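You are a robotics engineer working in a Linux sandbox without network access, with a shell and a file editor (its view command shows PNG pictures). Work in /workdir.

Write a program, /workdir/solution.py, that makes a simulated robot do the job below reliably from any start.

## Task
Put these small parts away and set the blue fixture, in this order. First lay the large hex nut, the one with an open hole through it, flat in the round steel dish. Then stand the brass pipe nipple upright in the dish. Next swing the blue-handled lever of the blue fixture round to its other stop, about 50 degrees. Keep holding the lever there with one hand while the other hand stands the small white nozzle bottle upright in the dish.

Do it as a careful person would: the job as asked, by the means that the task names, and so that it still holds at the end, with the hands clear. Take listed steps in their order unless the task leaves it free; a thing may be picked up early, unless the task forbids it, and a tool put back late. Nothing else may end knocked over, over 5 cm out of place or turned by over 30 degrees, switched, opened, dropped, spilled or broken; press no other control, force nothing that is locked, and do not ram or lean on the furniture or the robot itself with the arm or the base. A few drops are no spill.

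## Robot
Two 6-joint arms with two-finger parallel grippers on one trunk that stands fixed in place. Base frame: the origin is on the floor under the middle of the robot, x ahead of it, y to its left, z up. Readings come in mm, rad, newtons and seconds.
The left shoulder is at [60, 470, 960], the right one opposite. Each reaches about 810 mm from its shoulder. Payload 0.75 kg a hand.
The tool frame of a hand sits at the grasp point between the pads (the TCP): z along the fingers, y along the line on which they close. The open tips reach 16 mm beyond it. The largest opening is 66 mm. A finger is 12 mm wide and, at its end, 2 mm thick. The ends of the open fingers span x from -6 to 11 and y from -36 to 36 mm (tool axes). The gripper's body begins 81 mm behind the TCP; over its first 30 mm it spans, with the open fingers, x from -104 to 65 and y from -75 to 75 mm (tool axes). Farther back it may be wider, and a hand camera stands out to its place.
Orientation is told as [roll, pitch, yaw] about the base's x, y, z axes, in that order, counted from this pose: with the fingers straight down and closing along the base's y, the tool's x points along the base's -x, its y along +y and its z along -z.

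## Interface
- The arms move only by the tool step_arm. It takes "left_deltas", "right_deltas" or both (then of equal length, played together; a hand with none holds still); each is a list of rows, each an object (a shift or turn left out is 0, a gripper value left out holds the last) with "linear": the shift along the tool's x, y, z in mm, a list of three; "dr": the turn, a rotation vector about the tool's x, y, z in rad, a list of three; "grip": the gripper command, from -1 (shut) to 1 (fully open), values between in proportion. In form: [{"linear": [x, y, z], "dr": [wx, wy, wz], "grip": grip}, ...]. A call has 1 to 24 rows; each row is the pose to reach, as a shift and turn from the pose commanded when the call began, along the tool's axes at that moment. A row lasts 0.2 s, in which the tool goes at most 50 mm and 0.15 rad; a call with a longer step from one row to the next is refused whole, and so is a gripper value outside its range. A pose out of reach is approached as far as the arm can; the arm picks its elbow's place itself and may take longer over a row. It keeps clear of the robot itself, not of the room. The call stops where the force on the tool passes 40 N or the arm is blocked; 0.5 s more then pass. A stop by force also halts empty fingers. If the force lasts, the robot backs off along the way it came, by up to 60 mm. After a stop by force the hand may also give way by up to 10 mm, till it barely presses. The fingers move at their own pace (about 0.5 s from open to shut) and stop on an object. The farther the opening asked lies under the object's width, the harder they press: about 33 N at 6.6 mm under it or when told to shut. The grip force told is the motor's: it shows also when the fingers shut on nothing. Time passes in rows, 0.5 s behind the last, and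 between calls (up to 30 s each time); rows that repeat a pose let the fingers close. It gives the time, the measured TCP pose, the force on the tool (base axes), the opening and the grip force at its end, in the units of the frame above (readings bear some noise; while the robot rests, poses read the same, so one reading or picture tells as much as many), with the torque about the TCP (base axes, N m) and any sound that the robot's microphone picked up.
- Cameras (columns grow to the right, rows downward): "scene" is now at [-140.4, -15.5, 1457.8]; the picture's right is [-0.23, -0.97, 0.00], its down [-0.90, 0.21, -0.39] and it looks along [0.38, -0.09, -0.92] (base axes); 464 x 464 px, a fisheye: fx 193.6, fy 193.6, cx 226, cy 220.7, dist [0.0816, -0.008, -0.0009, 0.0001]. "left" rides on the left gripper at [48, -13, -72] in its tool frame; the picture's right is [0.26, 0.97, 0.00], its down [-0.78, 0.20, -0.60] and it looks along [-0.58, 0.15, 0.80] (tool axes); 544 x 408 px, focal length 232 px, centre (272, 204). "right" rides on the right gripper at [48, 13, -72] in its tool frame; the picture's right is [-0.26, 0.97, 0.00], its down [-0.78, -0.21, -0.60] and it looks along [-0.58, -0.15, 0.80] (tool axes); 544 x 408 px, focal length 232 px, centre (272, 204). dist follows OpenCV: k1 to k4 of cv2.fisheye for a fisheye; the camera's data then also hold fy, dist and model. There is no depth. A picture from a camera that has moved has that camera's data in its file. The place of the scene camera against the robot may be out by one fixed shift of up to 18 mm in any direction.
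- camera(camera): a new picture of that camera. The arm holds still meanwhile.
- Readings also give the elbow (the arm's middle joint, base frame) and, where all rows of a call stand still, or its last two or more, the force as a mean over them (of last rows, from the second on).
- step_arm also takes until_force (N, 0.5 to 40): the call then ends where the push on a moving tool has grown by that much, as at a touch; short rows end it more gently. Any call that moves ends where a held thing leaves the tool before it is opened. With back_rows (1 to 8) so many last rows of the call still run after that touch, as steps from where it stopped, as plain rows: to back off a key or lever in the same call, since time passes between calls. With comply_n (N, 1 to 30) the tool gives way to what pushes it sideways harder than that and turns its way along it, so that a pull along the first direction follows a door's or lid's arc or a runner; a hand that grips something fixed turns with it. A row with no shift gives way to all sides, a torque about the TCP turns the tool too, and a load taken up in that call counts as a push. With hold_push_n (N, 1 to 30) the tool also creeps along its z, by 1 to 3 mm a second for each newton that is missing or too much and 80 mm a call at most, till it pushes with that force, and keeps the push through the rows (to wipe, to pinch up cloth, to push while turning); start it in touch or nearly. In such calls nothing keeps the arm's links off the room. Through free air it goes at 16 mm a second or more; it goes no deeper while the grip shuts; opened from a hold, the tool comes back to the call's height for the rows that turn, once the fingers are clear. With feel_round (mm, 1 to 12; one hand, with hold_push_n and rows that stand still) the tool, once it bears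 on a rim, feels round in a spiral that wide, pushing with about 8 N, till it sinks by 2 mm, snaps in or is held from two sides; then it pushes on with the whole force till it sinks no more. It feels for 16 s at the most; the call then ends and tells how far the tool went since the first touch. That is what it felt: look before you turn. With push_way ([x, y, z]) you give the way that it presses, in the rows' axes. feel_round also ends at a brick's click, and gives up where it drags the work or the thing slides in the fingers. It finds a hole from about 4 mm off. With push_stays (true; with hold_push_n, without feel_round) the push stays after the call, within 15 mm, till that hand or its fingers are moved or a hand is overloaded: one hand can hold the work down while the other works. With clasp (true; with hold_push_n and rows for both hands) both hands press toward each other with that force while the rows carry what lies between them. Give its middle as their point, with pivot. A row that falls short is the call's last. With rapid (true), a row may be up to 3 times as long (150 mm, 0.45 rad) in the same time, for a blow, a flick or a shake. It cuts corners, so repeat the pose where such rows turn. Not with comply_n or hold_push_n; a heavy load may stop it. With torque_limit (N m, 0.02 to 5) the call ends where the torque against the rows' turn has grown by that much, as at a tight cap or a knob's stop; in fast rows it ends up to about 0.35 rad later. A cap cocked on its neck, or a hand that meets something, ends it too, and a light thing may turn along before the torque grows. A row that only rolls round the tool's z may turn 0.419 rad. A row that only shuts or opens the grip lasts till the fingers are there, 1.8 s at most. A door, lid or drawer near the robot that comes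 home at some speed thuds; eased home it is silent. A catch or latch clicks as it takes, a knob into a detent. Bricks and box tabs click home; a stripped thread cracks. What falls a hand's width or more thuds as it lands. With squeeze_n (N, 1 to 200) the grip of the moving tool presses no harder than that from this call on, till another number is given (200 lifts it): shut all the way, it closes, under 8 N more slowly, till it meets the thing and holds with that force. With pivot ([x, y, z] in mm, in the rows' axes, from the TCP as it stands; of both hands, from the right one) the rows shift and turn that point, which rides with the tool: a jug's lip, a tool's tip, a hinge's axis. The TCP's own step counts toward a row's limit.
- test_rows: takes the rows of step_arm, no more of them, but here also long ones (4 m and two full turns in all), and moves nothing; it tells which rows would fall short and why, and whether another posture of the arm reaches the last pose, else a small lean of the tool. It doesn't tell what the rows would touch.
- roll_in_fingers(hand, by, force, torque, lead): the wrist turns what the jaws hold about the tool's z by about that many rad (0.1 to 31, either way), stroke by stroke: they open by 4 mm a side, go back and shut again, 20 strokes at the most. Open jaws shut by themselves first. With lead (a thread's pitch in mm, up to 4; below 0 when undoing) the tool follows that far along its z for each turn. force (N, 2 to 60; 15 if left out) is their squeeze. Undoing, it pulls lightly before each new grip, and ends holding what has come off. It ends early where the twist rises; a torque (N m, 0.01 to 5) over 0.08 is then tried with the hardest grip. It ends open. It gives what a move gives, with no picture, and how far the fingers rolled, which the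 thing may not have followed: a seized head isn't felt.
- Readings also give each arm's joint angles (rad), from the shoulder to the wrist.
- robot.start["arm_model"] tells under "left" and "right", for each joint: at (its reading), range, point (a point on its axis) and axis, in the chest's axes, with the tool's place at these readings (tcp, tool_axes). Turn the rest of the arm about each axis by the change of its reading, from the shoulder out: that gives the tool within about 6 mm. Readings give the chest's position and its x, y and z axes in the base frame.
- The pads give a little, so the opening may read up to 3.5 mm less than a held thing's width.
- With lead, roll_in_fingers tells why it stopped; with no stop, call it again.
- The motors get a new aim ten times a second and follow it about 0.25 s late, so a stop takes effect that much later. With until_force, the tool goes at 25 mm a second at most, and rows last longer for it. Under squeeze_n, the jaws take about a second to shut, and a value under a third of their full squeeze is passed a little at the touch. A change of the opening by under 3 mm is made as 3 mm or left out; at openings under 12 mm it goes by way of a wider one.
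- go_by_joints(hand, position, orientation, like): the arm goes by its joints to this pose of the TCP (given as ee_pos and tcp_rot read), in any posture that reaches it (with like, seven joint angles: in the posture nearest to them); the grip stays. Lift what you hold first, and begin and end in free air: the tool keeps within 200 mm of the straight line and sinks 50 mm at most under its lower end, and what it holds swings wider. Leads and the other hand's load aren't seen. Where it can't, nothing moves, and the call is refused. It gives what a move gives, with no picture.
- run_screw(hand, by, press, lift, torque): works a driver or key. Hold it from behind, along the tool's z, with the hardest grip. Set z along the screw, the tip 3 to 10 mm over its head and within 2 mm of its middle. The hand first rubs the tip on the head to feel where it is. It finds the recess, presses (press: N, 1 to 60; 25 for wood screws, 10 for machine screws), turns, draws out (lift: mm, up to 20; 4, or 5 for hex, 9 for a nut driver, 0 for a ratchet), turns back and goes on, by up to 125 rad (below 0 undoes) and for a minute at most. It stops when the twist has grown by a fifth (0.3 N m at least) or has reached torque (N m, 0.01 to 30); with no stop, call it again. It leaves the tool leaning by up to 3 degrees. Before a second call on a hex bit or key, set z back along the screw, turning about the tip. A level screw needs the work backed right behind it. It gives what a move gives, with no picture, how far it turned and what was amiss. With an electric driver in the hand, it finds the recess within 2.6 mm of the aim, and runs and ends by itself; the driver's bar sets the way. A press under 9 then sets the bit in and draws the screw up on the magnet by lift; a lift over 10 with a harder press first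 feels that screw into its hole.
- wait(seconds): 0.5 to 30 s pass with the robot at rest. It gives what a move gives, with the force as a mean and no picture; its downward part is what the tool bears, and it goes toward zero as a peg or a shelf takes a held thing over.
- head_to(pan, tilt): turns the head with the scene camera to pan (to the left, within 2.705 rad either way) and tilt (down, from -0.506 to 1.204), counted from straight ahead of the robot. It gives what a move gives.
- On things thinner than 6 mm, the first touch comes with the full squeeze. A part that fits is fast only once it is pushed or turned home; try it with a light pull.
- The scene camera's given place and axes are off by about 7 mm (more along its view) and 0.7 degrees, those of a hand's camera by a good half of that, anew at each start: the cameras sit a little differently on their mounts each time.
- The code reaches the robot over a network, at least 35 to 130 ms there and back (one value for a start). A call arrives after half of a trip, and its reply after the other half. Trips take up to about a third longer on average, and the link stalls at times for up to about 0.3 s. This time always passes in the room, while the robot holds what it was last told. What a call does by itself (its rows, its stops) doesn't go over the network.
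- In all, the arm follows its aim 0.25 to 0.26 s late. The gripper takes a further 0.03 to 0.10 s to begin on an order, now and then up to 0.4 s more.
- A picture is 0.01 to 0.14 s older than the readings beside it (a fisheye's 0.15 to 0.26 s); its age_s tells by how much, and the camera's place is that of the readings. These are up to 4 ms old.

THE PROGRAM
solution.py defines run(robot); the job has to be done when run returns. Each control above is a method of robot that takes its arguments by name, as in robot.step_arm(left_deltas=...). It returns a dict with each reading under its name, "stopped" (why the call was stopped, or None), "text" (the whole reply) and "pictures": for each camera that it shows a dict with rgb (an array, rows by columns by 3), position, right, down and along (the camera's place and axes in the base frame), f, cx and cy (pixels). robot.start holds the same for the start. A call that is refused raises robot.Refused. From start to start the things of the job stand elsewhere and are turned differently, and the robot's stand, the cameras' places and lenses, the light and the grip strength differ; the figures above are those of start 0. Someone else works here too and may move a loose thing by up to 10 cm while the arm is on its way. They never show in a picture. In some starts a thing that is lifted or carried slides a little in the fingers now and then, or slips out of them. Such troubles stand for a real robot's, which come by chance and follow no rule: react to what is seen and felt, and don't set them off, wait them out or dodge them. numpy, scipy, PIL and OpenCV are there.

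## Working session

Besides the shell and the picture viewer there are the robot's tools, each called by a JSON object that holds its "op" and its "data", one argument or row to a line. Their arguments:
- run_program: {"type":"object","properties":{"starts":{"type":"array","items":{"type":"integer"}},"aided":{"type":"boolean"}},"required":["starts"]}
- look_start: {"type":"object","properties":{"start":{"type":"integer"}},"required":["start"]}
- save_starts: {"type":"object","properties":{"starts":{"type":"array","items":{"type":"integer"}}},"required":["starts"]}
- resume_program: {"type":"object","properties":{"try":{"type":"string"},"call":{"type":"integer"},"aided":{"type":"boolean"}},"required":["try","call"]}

Start 0 reads:
t: 0.0
left_ee_pos: [281.6, 68.6, 1120.3]
left_tcp_rot: [0.009, 0.007, -0.002]
left_force: [-0.6, 0.7, -1.5]
left_torque: [0.01, 0.02, 0.01]
left_width: 66.1
left_gripper_force: 0.1
left_joint angles: [1.065, 0.45, 0.0, 0.726, 0.002, 1.979, 1.063]
left_elbow: [149.1, 308.9, 1203.9]
right_ee_pos: [301.1, -187.2, 1120.6]
right_tcp_rot: [-0.009, 0.007, 0.002]
right_force: [-0.1, -0.1, 0.0]
right_torque: [-0.04, 0.06, -0.02]
right_width: 66.1
right_gripper_force: 0.3
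right_joint angles: [0.864, 0.073, 0.0, 1.278, 0.0, 1.803, 0.862]
right_elbow: [113.2, -408.0, 1255.1]
chest position: [0.0, -0.0, 960.1]
chest axes: [[1.0, 0.0, 0.0], [0.0, 1.0, 0.0], [0.0, 0.0, 1.0]]
head pan, tilt: [-0.229, 1.169]
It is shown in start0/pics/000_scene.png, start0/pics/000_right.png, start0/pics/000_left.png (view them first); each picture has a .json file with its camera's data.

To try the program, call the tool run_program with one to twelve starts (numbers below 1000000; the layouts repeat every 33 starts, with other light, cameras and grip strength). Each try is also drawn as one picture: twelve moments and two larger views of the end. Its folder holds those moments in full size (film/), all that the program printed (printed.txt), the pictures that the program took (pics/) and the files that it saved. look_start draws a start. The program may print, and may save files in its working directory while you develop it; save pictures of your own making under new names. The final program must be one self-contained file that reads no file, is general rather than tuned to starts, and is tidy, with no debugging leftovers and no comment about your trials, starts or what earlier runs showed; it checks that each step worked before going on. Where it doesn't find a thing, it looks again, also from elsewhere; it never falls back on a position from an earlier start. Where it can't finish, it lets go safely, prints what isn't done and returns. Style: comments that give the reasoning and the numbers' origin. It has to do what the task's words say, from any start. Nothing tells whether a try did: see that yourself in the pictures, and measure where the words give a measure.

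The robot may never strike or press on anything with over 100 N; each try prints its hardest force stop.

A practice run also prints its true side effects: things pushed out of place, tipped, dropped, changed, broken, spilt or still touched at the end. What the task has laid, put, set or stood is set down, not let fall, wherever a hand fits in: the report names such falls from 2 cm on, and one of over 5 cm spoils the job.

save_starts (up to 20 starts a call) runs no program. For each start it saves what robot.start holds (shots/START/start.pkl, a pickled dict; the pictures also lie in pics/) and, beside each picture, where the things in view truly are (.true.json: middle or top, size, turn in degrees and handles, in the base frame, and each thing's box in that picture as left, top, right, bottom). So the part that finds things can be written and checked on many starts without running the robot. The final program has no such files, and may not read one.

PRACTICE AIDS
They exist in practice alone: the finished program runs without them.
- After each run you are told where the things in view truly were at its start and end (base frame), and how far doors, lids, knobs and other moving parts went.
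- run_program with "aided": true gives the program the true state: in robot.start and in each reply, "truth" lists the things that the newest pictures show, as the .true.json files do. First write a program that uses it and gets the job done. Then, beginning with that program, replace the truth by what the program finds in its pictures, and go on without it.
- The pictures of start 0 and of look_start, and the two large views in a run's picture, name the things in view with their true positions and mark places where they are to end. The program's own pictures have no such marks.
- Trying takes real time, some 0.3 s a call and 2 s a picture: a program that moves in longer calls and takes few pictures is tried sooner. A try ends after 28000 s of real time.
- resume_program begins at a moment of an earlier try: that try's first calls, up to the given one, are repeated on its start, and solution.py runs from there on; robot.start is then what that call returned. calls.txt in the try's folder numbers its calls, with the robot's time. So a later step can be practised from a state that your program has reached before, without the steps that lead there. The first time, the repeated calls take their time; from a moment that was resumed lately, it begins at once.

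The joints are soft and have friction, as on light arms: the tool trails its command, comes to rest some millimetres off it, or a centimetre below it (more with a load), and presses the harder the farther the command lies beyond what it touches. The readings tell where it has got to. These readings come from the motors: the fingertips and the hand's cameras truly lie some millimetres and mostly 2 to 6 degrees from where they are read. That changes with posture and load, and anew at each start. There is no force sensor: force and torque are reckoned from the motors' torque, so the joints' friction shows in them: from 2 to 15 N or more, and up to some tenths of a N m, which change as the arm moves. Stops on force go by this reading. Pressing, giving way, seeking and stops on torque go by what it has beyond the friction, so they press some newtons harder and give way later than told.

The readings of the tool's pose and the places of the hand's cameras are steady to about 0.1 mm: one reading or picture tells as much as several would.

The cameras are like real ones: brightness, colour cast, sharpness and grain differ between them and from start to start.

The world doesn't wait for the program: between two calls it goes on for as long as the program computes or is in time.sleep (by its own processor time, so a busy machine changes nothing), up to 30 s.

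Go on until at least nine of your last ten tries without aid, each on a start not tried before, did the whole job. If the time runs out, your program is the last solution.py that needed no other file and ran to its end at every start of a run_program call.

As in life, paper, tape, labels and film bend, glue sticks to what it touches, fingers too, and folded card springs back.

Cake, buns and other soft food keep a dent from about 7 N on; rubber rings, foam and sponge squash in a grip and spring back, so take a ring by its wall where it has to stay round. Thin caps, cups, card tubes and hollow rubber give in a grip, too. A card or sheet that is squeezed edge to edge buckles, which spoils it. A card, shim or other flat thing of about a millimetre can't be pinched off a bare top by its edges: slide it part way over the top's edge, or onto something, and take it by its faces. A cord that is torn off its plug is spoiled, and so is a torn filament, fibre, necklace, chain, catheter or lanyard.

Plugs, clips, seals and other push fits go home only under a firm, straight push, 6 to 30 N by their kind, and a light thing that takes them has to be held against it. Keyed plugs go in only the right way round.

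```bash
cd /workdir; ls -laR . | head -50; cat start0/pics/*.json; nproc; free -g; python3 -c "import cv2, numpy, scipy; print(cv2.__version__, numpy.__version__, scipy.__version__)"; pip list 2>/dev/null
```

```text
.:
total 16
drwxr-xr-x  4 agent agent 4096 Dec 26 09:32 .
drwxr-xr-x 22 root  root  4096 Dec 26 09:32 ..
drwxr-xr-x  2 agent agent 4096 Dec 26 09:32 pics
drwxr-xr-x  3 agent agent 4096 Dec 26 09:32 start0

./pics:
total 8
drwxr-xr-x 2 agent agent 4096 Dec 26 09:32 .
drwxr-xr-x 4 agent agent 4096 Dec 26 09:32 ..

./start0:
total 12
drwxr-xr-x 3 agent agent 4096 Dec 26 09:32 .
drwxr-xr-x 4 agent agent 4096 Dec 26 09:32 ..
drwxr-xr-x 2 agent agent 4096 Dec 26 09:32 pics

./start0/pics:
total 944
drwxr-xr-x 2 agent agent   4096 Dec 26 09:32 .
drwxr-xr-x 3 agent agent   4096 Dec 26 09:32 ..
-rw-r--r-- 1 agent agent    194 Jan  1  1970 000_left.json
-rw-r--r-- 1 agent agent 311625 Jan  1  1970 000_left.png
-rw-r--r-- 1 agent agent    199 Jan  1  1970 000_right.json
-rw-r--r-- 1 agent agent 284277 Jan  1  1970 000_right.png
-rw-r--r-- 1 agent agent    273 Jan  1  1970 000_scene.json
-rw-r--r-- 1 agent agent 340565 Jan  1  1970 000_scene.png
{"position": [233.7, 55.0, 1193.9], "right": [-0.2554, 0.9668, 0.0121], "down": [0.7803, 0.1987, 0.593], "along": [0.5709, 0.1609, -0.8051], "f": 231.6, "cx": 272.0, "cy": 204.0, "age_s": 0.044}{"position": [253.5, -174.5, 1193.3], "right": [0.2532, 0.9674, -0.0097], "down": [0.7808, -0.1984, 0.5925], "along": [0.5712, -0.1574, -0.8055], "f": 231.6, "cx": 272.0, "cy": 204.0, "age_s": 0.021}{"position": [-140.4, -15.5, 1457.8], "right": [-0.2267, -0.974, 0.0], "down": [-0.8966, 0.2087, -0.3907], "along": [0.3805, -0.0886, -0.9205], "f": 193.6, "cx": 226.0, "cy": 220.7, "fy": 193.6, "dist": [0.0816, -0.008, -0.0009, 0.0001], "model":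 "fisheye", "age_s": 0.218}2
               total        used        free      shared  buff/cache   available
Mem:               3           0           3           0           0           3
Swap:              0           0           0
4.12.0 2.3.5 1.16.1
```

View /workdir/start0/pics/000_scene.png

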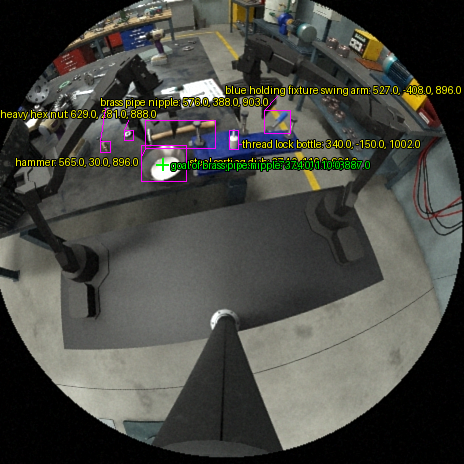

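View /workdir/start0/pics/000_right.png

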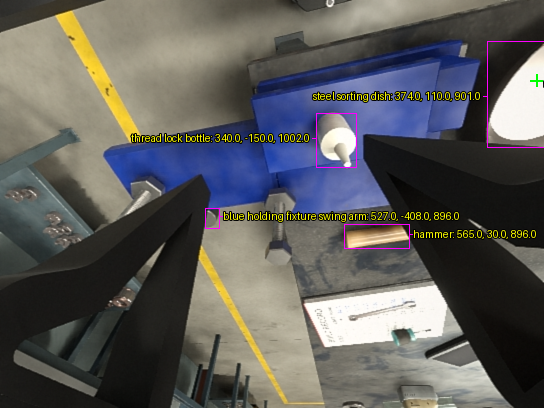

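View /workdir/start0/pics/000_left.png

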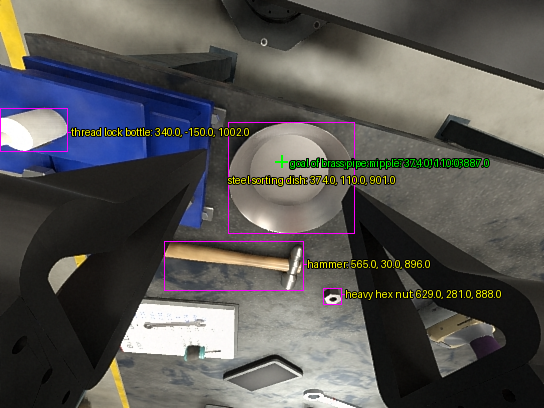

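{"op": "save_starts", "data": {
  "starts": [0,1,2,3,4,5,6,7,8,9,10,11,12,13,14,15,16,17,18,19]
}}

```text
shots/0: start.pkl, pics/000_scene.true.json, pics/000_right.true.json, pics/000_left.true.json
shots/1: start.pkl, pics/000_scene.true.json, pics/000_right.true.json, pics/000_left.true.json
shots/2: start.pkl, pics/000_scene.true.json, pics/000_right.true.json, pics/000_left.true.json
shots/3: start.pkl, pics/000_scene.true.json, pics/000_right.true.json, pics/000_left.true.json
shots/4: start.pkl, pics/000_scene.true.json, pics/000_right.true.json, pics/000_left.true.json
shots/5: start.pkl, pics/000_scene.true.json, pics/000_right.true.json, pics/000_left.true.json
shots/6: start.pkl, pics/000_scene.true.json, pics/000_right.true.json, pics/000_left.true.json
shots/7: start.pkl, pics/000_scene.true.json, pics/000_right.true.json, pics/000_left.true.json
shots/8: start.pkl, pics/000_scene.true.json, pics/000_right.true.json, pics/000_left.true.json
shots/9: start.pkl, pics/000_scene.true.json, pics/000_right.true.json, pics/000_left.true.json
shots/10: start.pkl, pics/000_scene.true.json, pics/000_right.true.json, pics/000_left.true.json
shots/11: start.pkl, pics/000_scene.true.json, pics/000_right.true.json, pics/000_left.true.json
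shots/12: start.pkl, pics/000_scene.true.json, pics/000_right.true.json, pics/000_left.true.json
shots/13: start.pkl, pics/000_scene.true.json, pics/000_right.true.json, pics/000_left.true.json
shots/14: start.pkl, pics/000_scene.true.json, pics/000_right.true.json, pics/000_left.true.json
shots/15: start.pkl, pics/000_scene.true.json, pics/000_right.true.json, pics/000_left.true.json
shots/16: start.pkl, pics/000_scene.true.json, pics/000_right.true.json, pics/000_left.true.json
shots/17: start.pkl, pics/000_scene.true.json, pics/000_right.true.json, pics/000_left.true.json
shots/18: start.pkl, pics/000_scene.true.json, pics/000_right.true.json, pics/000_left.true.json
shots/19: start.pkl, pics/000_scene.true.json, pics/000_right.true.json, pics/000_left.true.json
```

```bash
cd /workdir; ls shots/0 shots/0/pics; cat shots/0/pics/*.true.json; python3 -c "
import pickle
d=pickle.load(open('shots/0/start.pkl','rb'))
for k,v in d.items():
    if k!='pictures': print(k, repr(v))
for k,v in d['pictures'].items(): print(k, {a:(b if a!='rgb' else b.shape) for a,b in v.items()})
"
```

```text
shots/0:
pics
start.pkl

shots/0/pics:
000_left.json
000_left.png
000_left.true.json
000_right.json
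000_right.png
000_right.true.json
000_scene.json
000_scene.png
000_scene.true.json
{"time_s": 0.0, "things": [{"name": "heavy hex nut", "centre": [629.0, 281.0, 888.0], "size": [34.0, 34.0, 17.0], "yaw": -23.0, "tilt": 0, "foot_top_z": [880.0, 897.0], "box": [323, 288, 341, 304]}, {"name": "steel sorting dish", "centre": [374.0, 110.0, 901.0], "size": [170.0, 166.0, 42.0], "yaw": -120.0, "tilt": 0, "foot_top_z": [880.0, 922.0], "box": [228, 122, 354, 233]}, {"name": "brass pipe nipple", "centre": [576.0, 388.0, 903.0], "size": [31.0, 27.0, 46.0], "yaw": -74.0, "tilt": 0, "foot_top_z": [880.0, 926.0]}, {"name": "blue holding fixture swing arm", "centre": [527.0, -408.0, 896.0], "handles": [[555.0, -439.0, 896.0]], "moves": "turns", "axis": [0.0, 0.0, 1.0], "pivot": [475.0, -350.0, 896.0], "now": 0.0, "shut_open": [0.0, 50.0]}, {"name": "thread lock bottle", "centre": [340.0, -150.0, 1002.0], "size": [28.0, 28.0, 75.0], "yaw": 90.0, "tilt": 0, "foot_top_z": [965.0, 1040.0], "box": [0, 108, 67, 151]}, {"name": "hammer", "centre": [565.0, 30.0, 896.0], "size": [310.0, 106.0, 31.0], "yaw": 94.0, "tilt": 0, "foot_top_z": [880.0, 911.0], "handles": [[570.0, -40.0, 893.0]], "box": [164, 241, 303, 290]}]}{"time_s": 0.0, "things": [{"name": "heavy hex nut", "centre": [629.0, 281.0, 888.0], "size": [34.0, 34.0, 17.0], "yaw": -23.0, "tilt": 0, "foot_top_z": [880.0, 897.0]}, {"name": "steel sorting dish", "centre": [374.0, 110.0, 901.0], "size": [170.0, 166.0, 42.0], "yaw": -120.0, "tilt": 0, "foot_top_z": [880.0, 922.0], "box": [487, 41, 544, 147]}, {"name": "brass pipe nipple", "centre": [576.0, 388.0, 903.0], "size": [31.0, 27.0, 46.0], "yaw": -74.0, "tilt": 0, "foot_top_z": [880.0, 926.0]}, {"name": "blue holding fixture swing arm", "centre": [527.0, -408.0, 896.0], "handles": [[555.0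, -439.0, 896.0]], "moves": "turns", "axis": [0.0, 0.0, 1.0], "pivot": [475.0, -350.0, 896.0], "now": 0.0, "shut_open": [0.0, 50.0], "box": [205, 208, 219, 228]}, {"name": "thread lock bottle", "centre": [340.0, -150.0, 1002.0], "size": [28.0, 28.0, 75.0], "yaw": 90.0, "tilt": 0, "foot_top_z": [965.0, 1040.0], "box": [316, 113, 356, 167]}, {"name": "hammer", "centre": [565.0, 30.0, 896.0], "size": [310.0, 106.0, 31.0], "yaw": 94.0, "tilt": 0, "foot_top_z": [880.0, 911.0], "handles": [[570.0, -40.0, 893.0]], "box": [344, 224, 409, 248]}]}{"time_s": 0.0, "things": [{"name": "heavy hex nut", "centre": [629.0, 281.0, 888.0], "size": [34.0, 34.0, 17.0], "yaw": -23.0, "tilt": 0, "foot_top_z": [880.0, 897.0], "box": [124, 130, 133, 140]}, {"name": "steel sorting dish", "centre": [374.0, 110.0, 901.0], "size": [170.0, 166.0, 42.0], "yaw": -120.0, "tilt": 0, "foot_top_z": [880.0, 922.0], "box": [141, 145, 186, 181]}, {"name": "brass pipe nipple", "centre": [576.0, 388.0, 903.0], "size": [31.0, 27.0, 46.0], "yaw": -74.0, "tilt": 0, "foot_top_z": [880.0, 926.0], "box": [100, 141, 110, 152]}, {"name": "blue holding fixture swing arm", "centre": [527.0, -408.0, 896.0], "handles": [[555.0, -439.0, 896.0]], "moves": "turns", "axis": [0.0, 0.0, 1.0], "pivot": [475.0, -350.0, 896.0], "now": 0.0, "shut_open": [0.0, 50.0], "box": [264, 110, 290, 133]}, {"name": "thread lock bottle", "centre": [340.0, -150.0, 1002.0], "size": [28.0, 28.0, 75.0], "yaw": 90.0, "tilt": 0, "foot_top_z": [965.0, 1040.0], "box": [229, 130, 238, 149]}, {"name": "hammer", "centre": [565.0, 30.0, 896.0], "size": [310.0, 106.0, 31.0], "yaw": 94.0, "tilt": 0, "foot_top_z": [880.0, 911.0], "handles": [[570.0, -40.0, 893.0]], "box": [145, 120, 215, 148]}]}stopped None
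text 't: 0.0\nleft_ee_pos: [281.6, 68.6, 1120.3]\nleft_tcp_rot: [0.009, 0.007, -0.002]\nleft_force: [-0.6, 0.7, -1.5]\nleft_torque: [0.01, 0.02, 0.01]\nleft_width: 66.1\nleft_gripper_force: 0.1\nleft_joint angles: [1.065, 0.45, 0.0, 0.726, 0.002, 1.979, 1.063]\nleft_elbow: [149.1, 308.9, 1203.9]\nright_ee_pos: [301.1, -187.2, 1120.6]\nright_tcp_rot: [-0.009, 0.007, 0.002]\nright_force: [-0.1, -0.1, 0.0]\nright_torque: [-0.04, 0.06, -0.02]\nright_width: 66.1\nright_gripper_force: 0.3\nright_joint angles: [0.864, 0.073, 0.0, 1.278, 0.0, 1.803, 0.862]\nright_elbow: [113.2, -408.0, 1255.1]\nchest position: [0.0, -0.0, 960.1]\nchest axes: [[1.0, 0.0, 0.0], [0.0, 1.0, 0.0], [0.0, 0.0, 1.0]]\nhead pan, tilt: [-0.229, 1.169]'
t 0.0
left_ee_pos [281.6, 68.6, 1120.3]
left_tcp_rot [0.009, 0.007, -0.002]
left_force [-0.6, 0.7, -1.5]
left_torque [0.01, 0.02, 0.01]
left_width 66.1
left_gripper_force 0.1
left_joint angles [1.065, 0.45, 0.0, 0.726, 0.002, 1.979, 1.063]
left_elbow [149.1, 308.9, 1203.9]
right_ee_pos [301.1, -187.2, 1120.6]
right_tcp_rot [-0.009, 0.007, 0.002]
right_force [-0.1, -0.1, 0.0]
right_torque [-0.04, 0.06, -0.02]
right_width 66.1
right_gripper_force 0.3
right_joint angles [0.864, 0.073, 0.0, 1.278, 0.0, 1.803, 0.862]
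right_elbow [113.2, -408.0, 1255.1]
chest position [0.0, -0.0, 960.1]
chest axes [[1.0, 0.0, 0.0], [0.0, 1.0, 0.0], [0.0, 0.0, 1.0]]
head pan, tilt [-0.229, 1.169]
arm_model {'left': {'at': [1.06535, 0.4496, 0.0, 0.72553, 0.00227, 1.97833, 1.06343], 'range': [[-3.05433, 3.05433], [-1.81514, 1.22173], [0.0, 0.0], [0.03491, 3.10669], [-3.05433, 3.05433], [-1.8326, 2.19911], [-3.05433, 3.05433]], 'point': [[60.0, 470.0, -48.1], [60.0, 470.0, 0.0], [60.0, 470.0, 0.0], [149.1, 309.0, 244.3], [238.5, 147.5, 321.4], [283.1, 66.8, 359.9], [282.3, 67.8, 255.2]], 'axis': [[0.0, 0.0, -1.0], [0.875, 0.4842, 0.0], [0.0, 0.0, 0.0], [0.875, 0.4842, 0.0], [-0.4468, 0.8074, -0.3853], [0.8754, 0.4834, -0.002], [0.0076, -0.0095, 0.9999]], 'slides': [False, False, False, False, False, False, False], 'tcp': [281.7, 68.7, 160.2], 'tool_axes': [[-1.0, 0.0021, 0.0068], [0.0021, 1.0, 0.0095], [-0.0068, 0.0095, -0.9999]]}, 'right': {'at': [0.86464, 0.07261, 0.0, 1.27793, 0.00035, 1.8024, 0.86272], 'range': [[-3.05433, 3.05433], [-1.81514, 1.22173], [0.0, 0.0], [0.03491, 3.10669], [-3.05433, 3.05433], [-1.8326, 2.19911], [-3.05433, 3.05433]], 'point': [[60.0, -470.0, -48.0], [60.0, -470.0, 0.0], [60.0, -470.0, 0.0], [112.7, -408.3, 294.9], [239.3, -259.8, 338.6], [302.7, -185.5, 360.4], [301.8, -186.4, 255.7]], 'axis': [[0.0, 0.0, 1.0], [-0.7608, 0.649, 0.0], [0.0, 0.0, 0.0], [-0.7608, 0.649, 0.0], [0.6333, 0.7424, 0.2184], [-0.7609, 0.6489, 0.0004], [-0.0078, -0.0085, -0.9999]], 'slides': [False, False, False, False, False, False, False], 'tcp': [301.2, -187.2, 160.7], 'tool_axes': [[-1.0, -0.0012, 0.007], [-0.0013, 1.0, -0.0085], [-0.007, -0.0085, -0.9999]]}}
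scene {'position': array([-140.4,  -15.5, 1457.8]), 'right': array([-0.2267, -0.974 ,  0.    ]), 'down': array([-0.8966,  0.2087, -0.3907]), 'along': array([ 0.3805, -0.0886, -0.9205]), 'f': 193.6, 'cx': 226.0, 'cy': 220.7, 'fy': 193.6, 'dist': array([ 0.0816, -0.008 , -0.0009,  0.0001]), 'model': 'fisheye', 'age_s': 0.218, 'rgb': (464, 464, 3)}
right {'position': array([ 253.5, -174.5, 1193.3]), 'right': array([ 0.2532,  0.9674, -0.0097]), 'down': array([ 0.7808, -0.1984,  0.5925]), 'along': array([ 0.5712, -0.1574, -0.8055]), 'f': 231.6, 'cx': 272.0, 'cy': 204.0, 'age_s': 0.021, 'rgb': (408, 544, 3)}
left {'position': array([ 233.7,   55. , 1193.9]), 'right': array([-0.2554,  0.9668,  0.0121]), 'down': array([0.7803, 0.1987, 0.593 ]), 'along': array([ 0.5709,  0.1609, -0.8051]), 'f': 231.6, 'cx': 272.0, 'cy': 204.0, 'age_s': 0.044, 'rgb': (408, 544, 3)}
```

{"op": "save_starts", "data": {
  "starts": [20,21,22,23,24,25,26,27,28,29,30,31,32]
}}

```text
shots/20: start.pkl, pics/000_scene.true.json, pics/000_right.true.json, pics/000_left.true.json
shots/21: start.pkl, pics/000_scene.true.json, pics/000_right.true.json, pics/000_left.true.json
shots/22: start.pkl, pics/000_scene.true.json, pics/000_right.true.json, pics/000_left.true.json
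shots/23: start.pkl, pics/000_scene.true.json, pics/000_right.true.json, pics/000_left.true.json
shots/24: start.pkl, pics/000_scene.true.json, pics/000_right.true.json, pics/000_left.true.json
shots/25: start.pkl, pics/000_scene.true.json, pics/000_right.true.json, pics/000_left.true.json
shots/26: start.pkl, pics/000_scene.true.json, pics/000_right.true.json, pics/000_left.true.json
shots/27: start.pkl, pics/000_scene.true.json, pics/000_right.true.json, pics/000_left.true.json
shots/28: start.pkl, pics/000_scene.true.json, pics/000_right.true.json, pics/000_left.true.json
shots/29: start.pkl, pics/000_scene.true.json, pics/000_right.true.json, pics/000_left.true.json
shots/30: start.pkl, pics/000_scene.true.json, pics/000_right.true.json, pics/000_left.true.json
shots/31: start.pkl, pics/000_scene.true.json, pics/000_right.true.json, pics/000_left.true.json
shots/32: start.pkl, pics/000_scene.true.json, pics/000_right.true.json, pics/000_left.true.json
```

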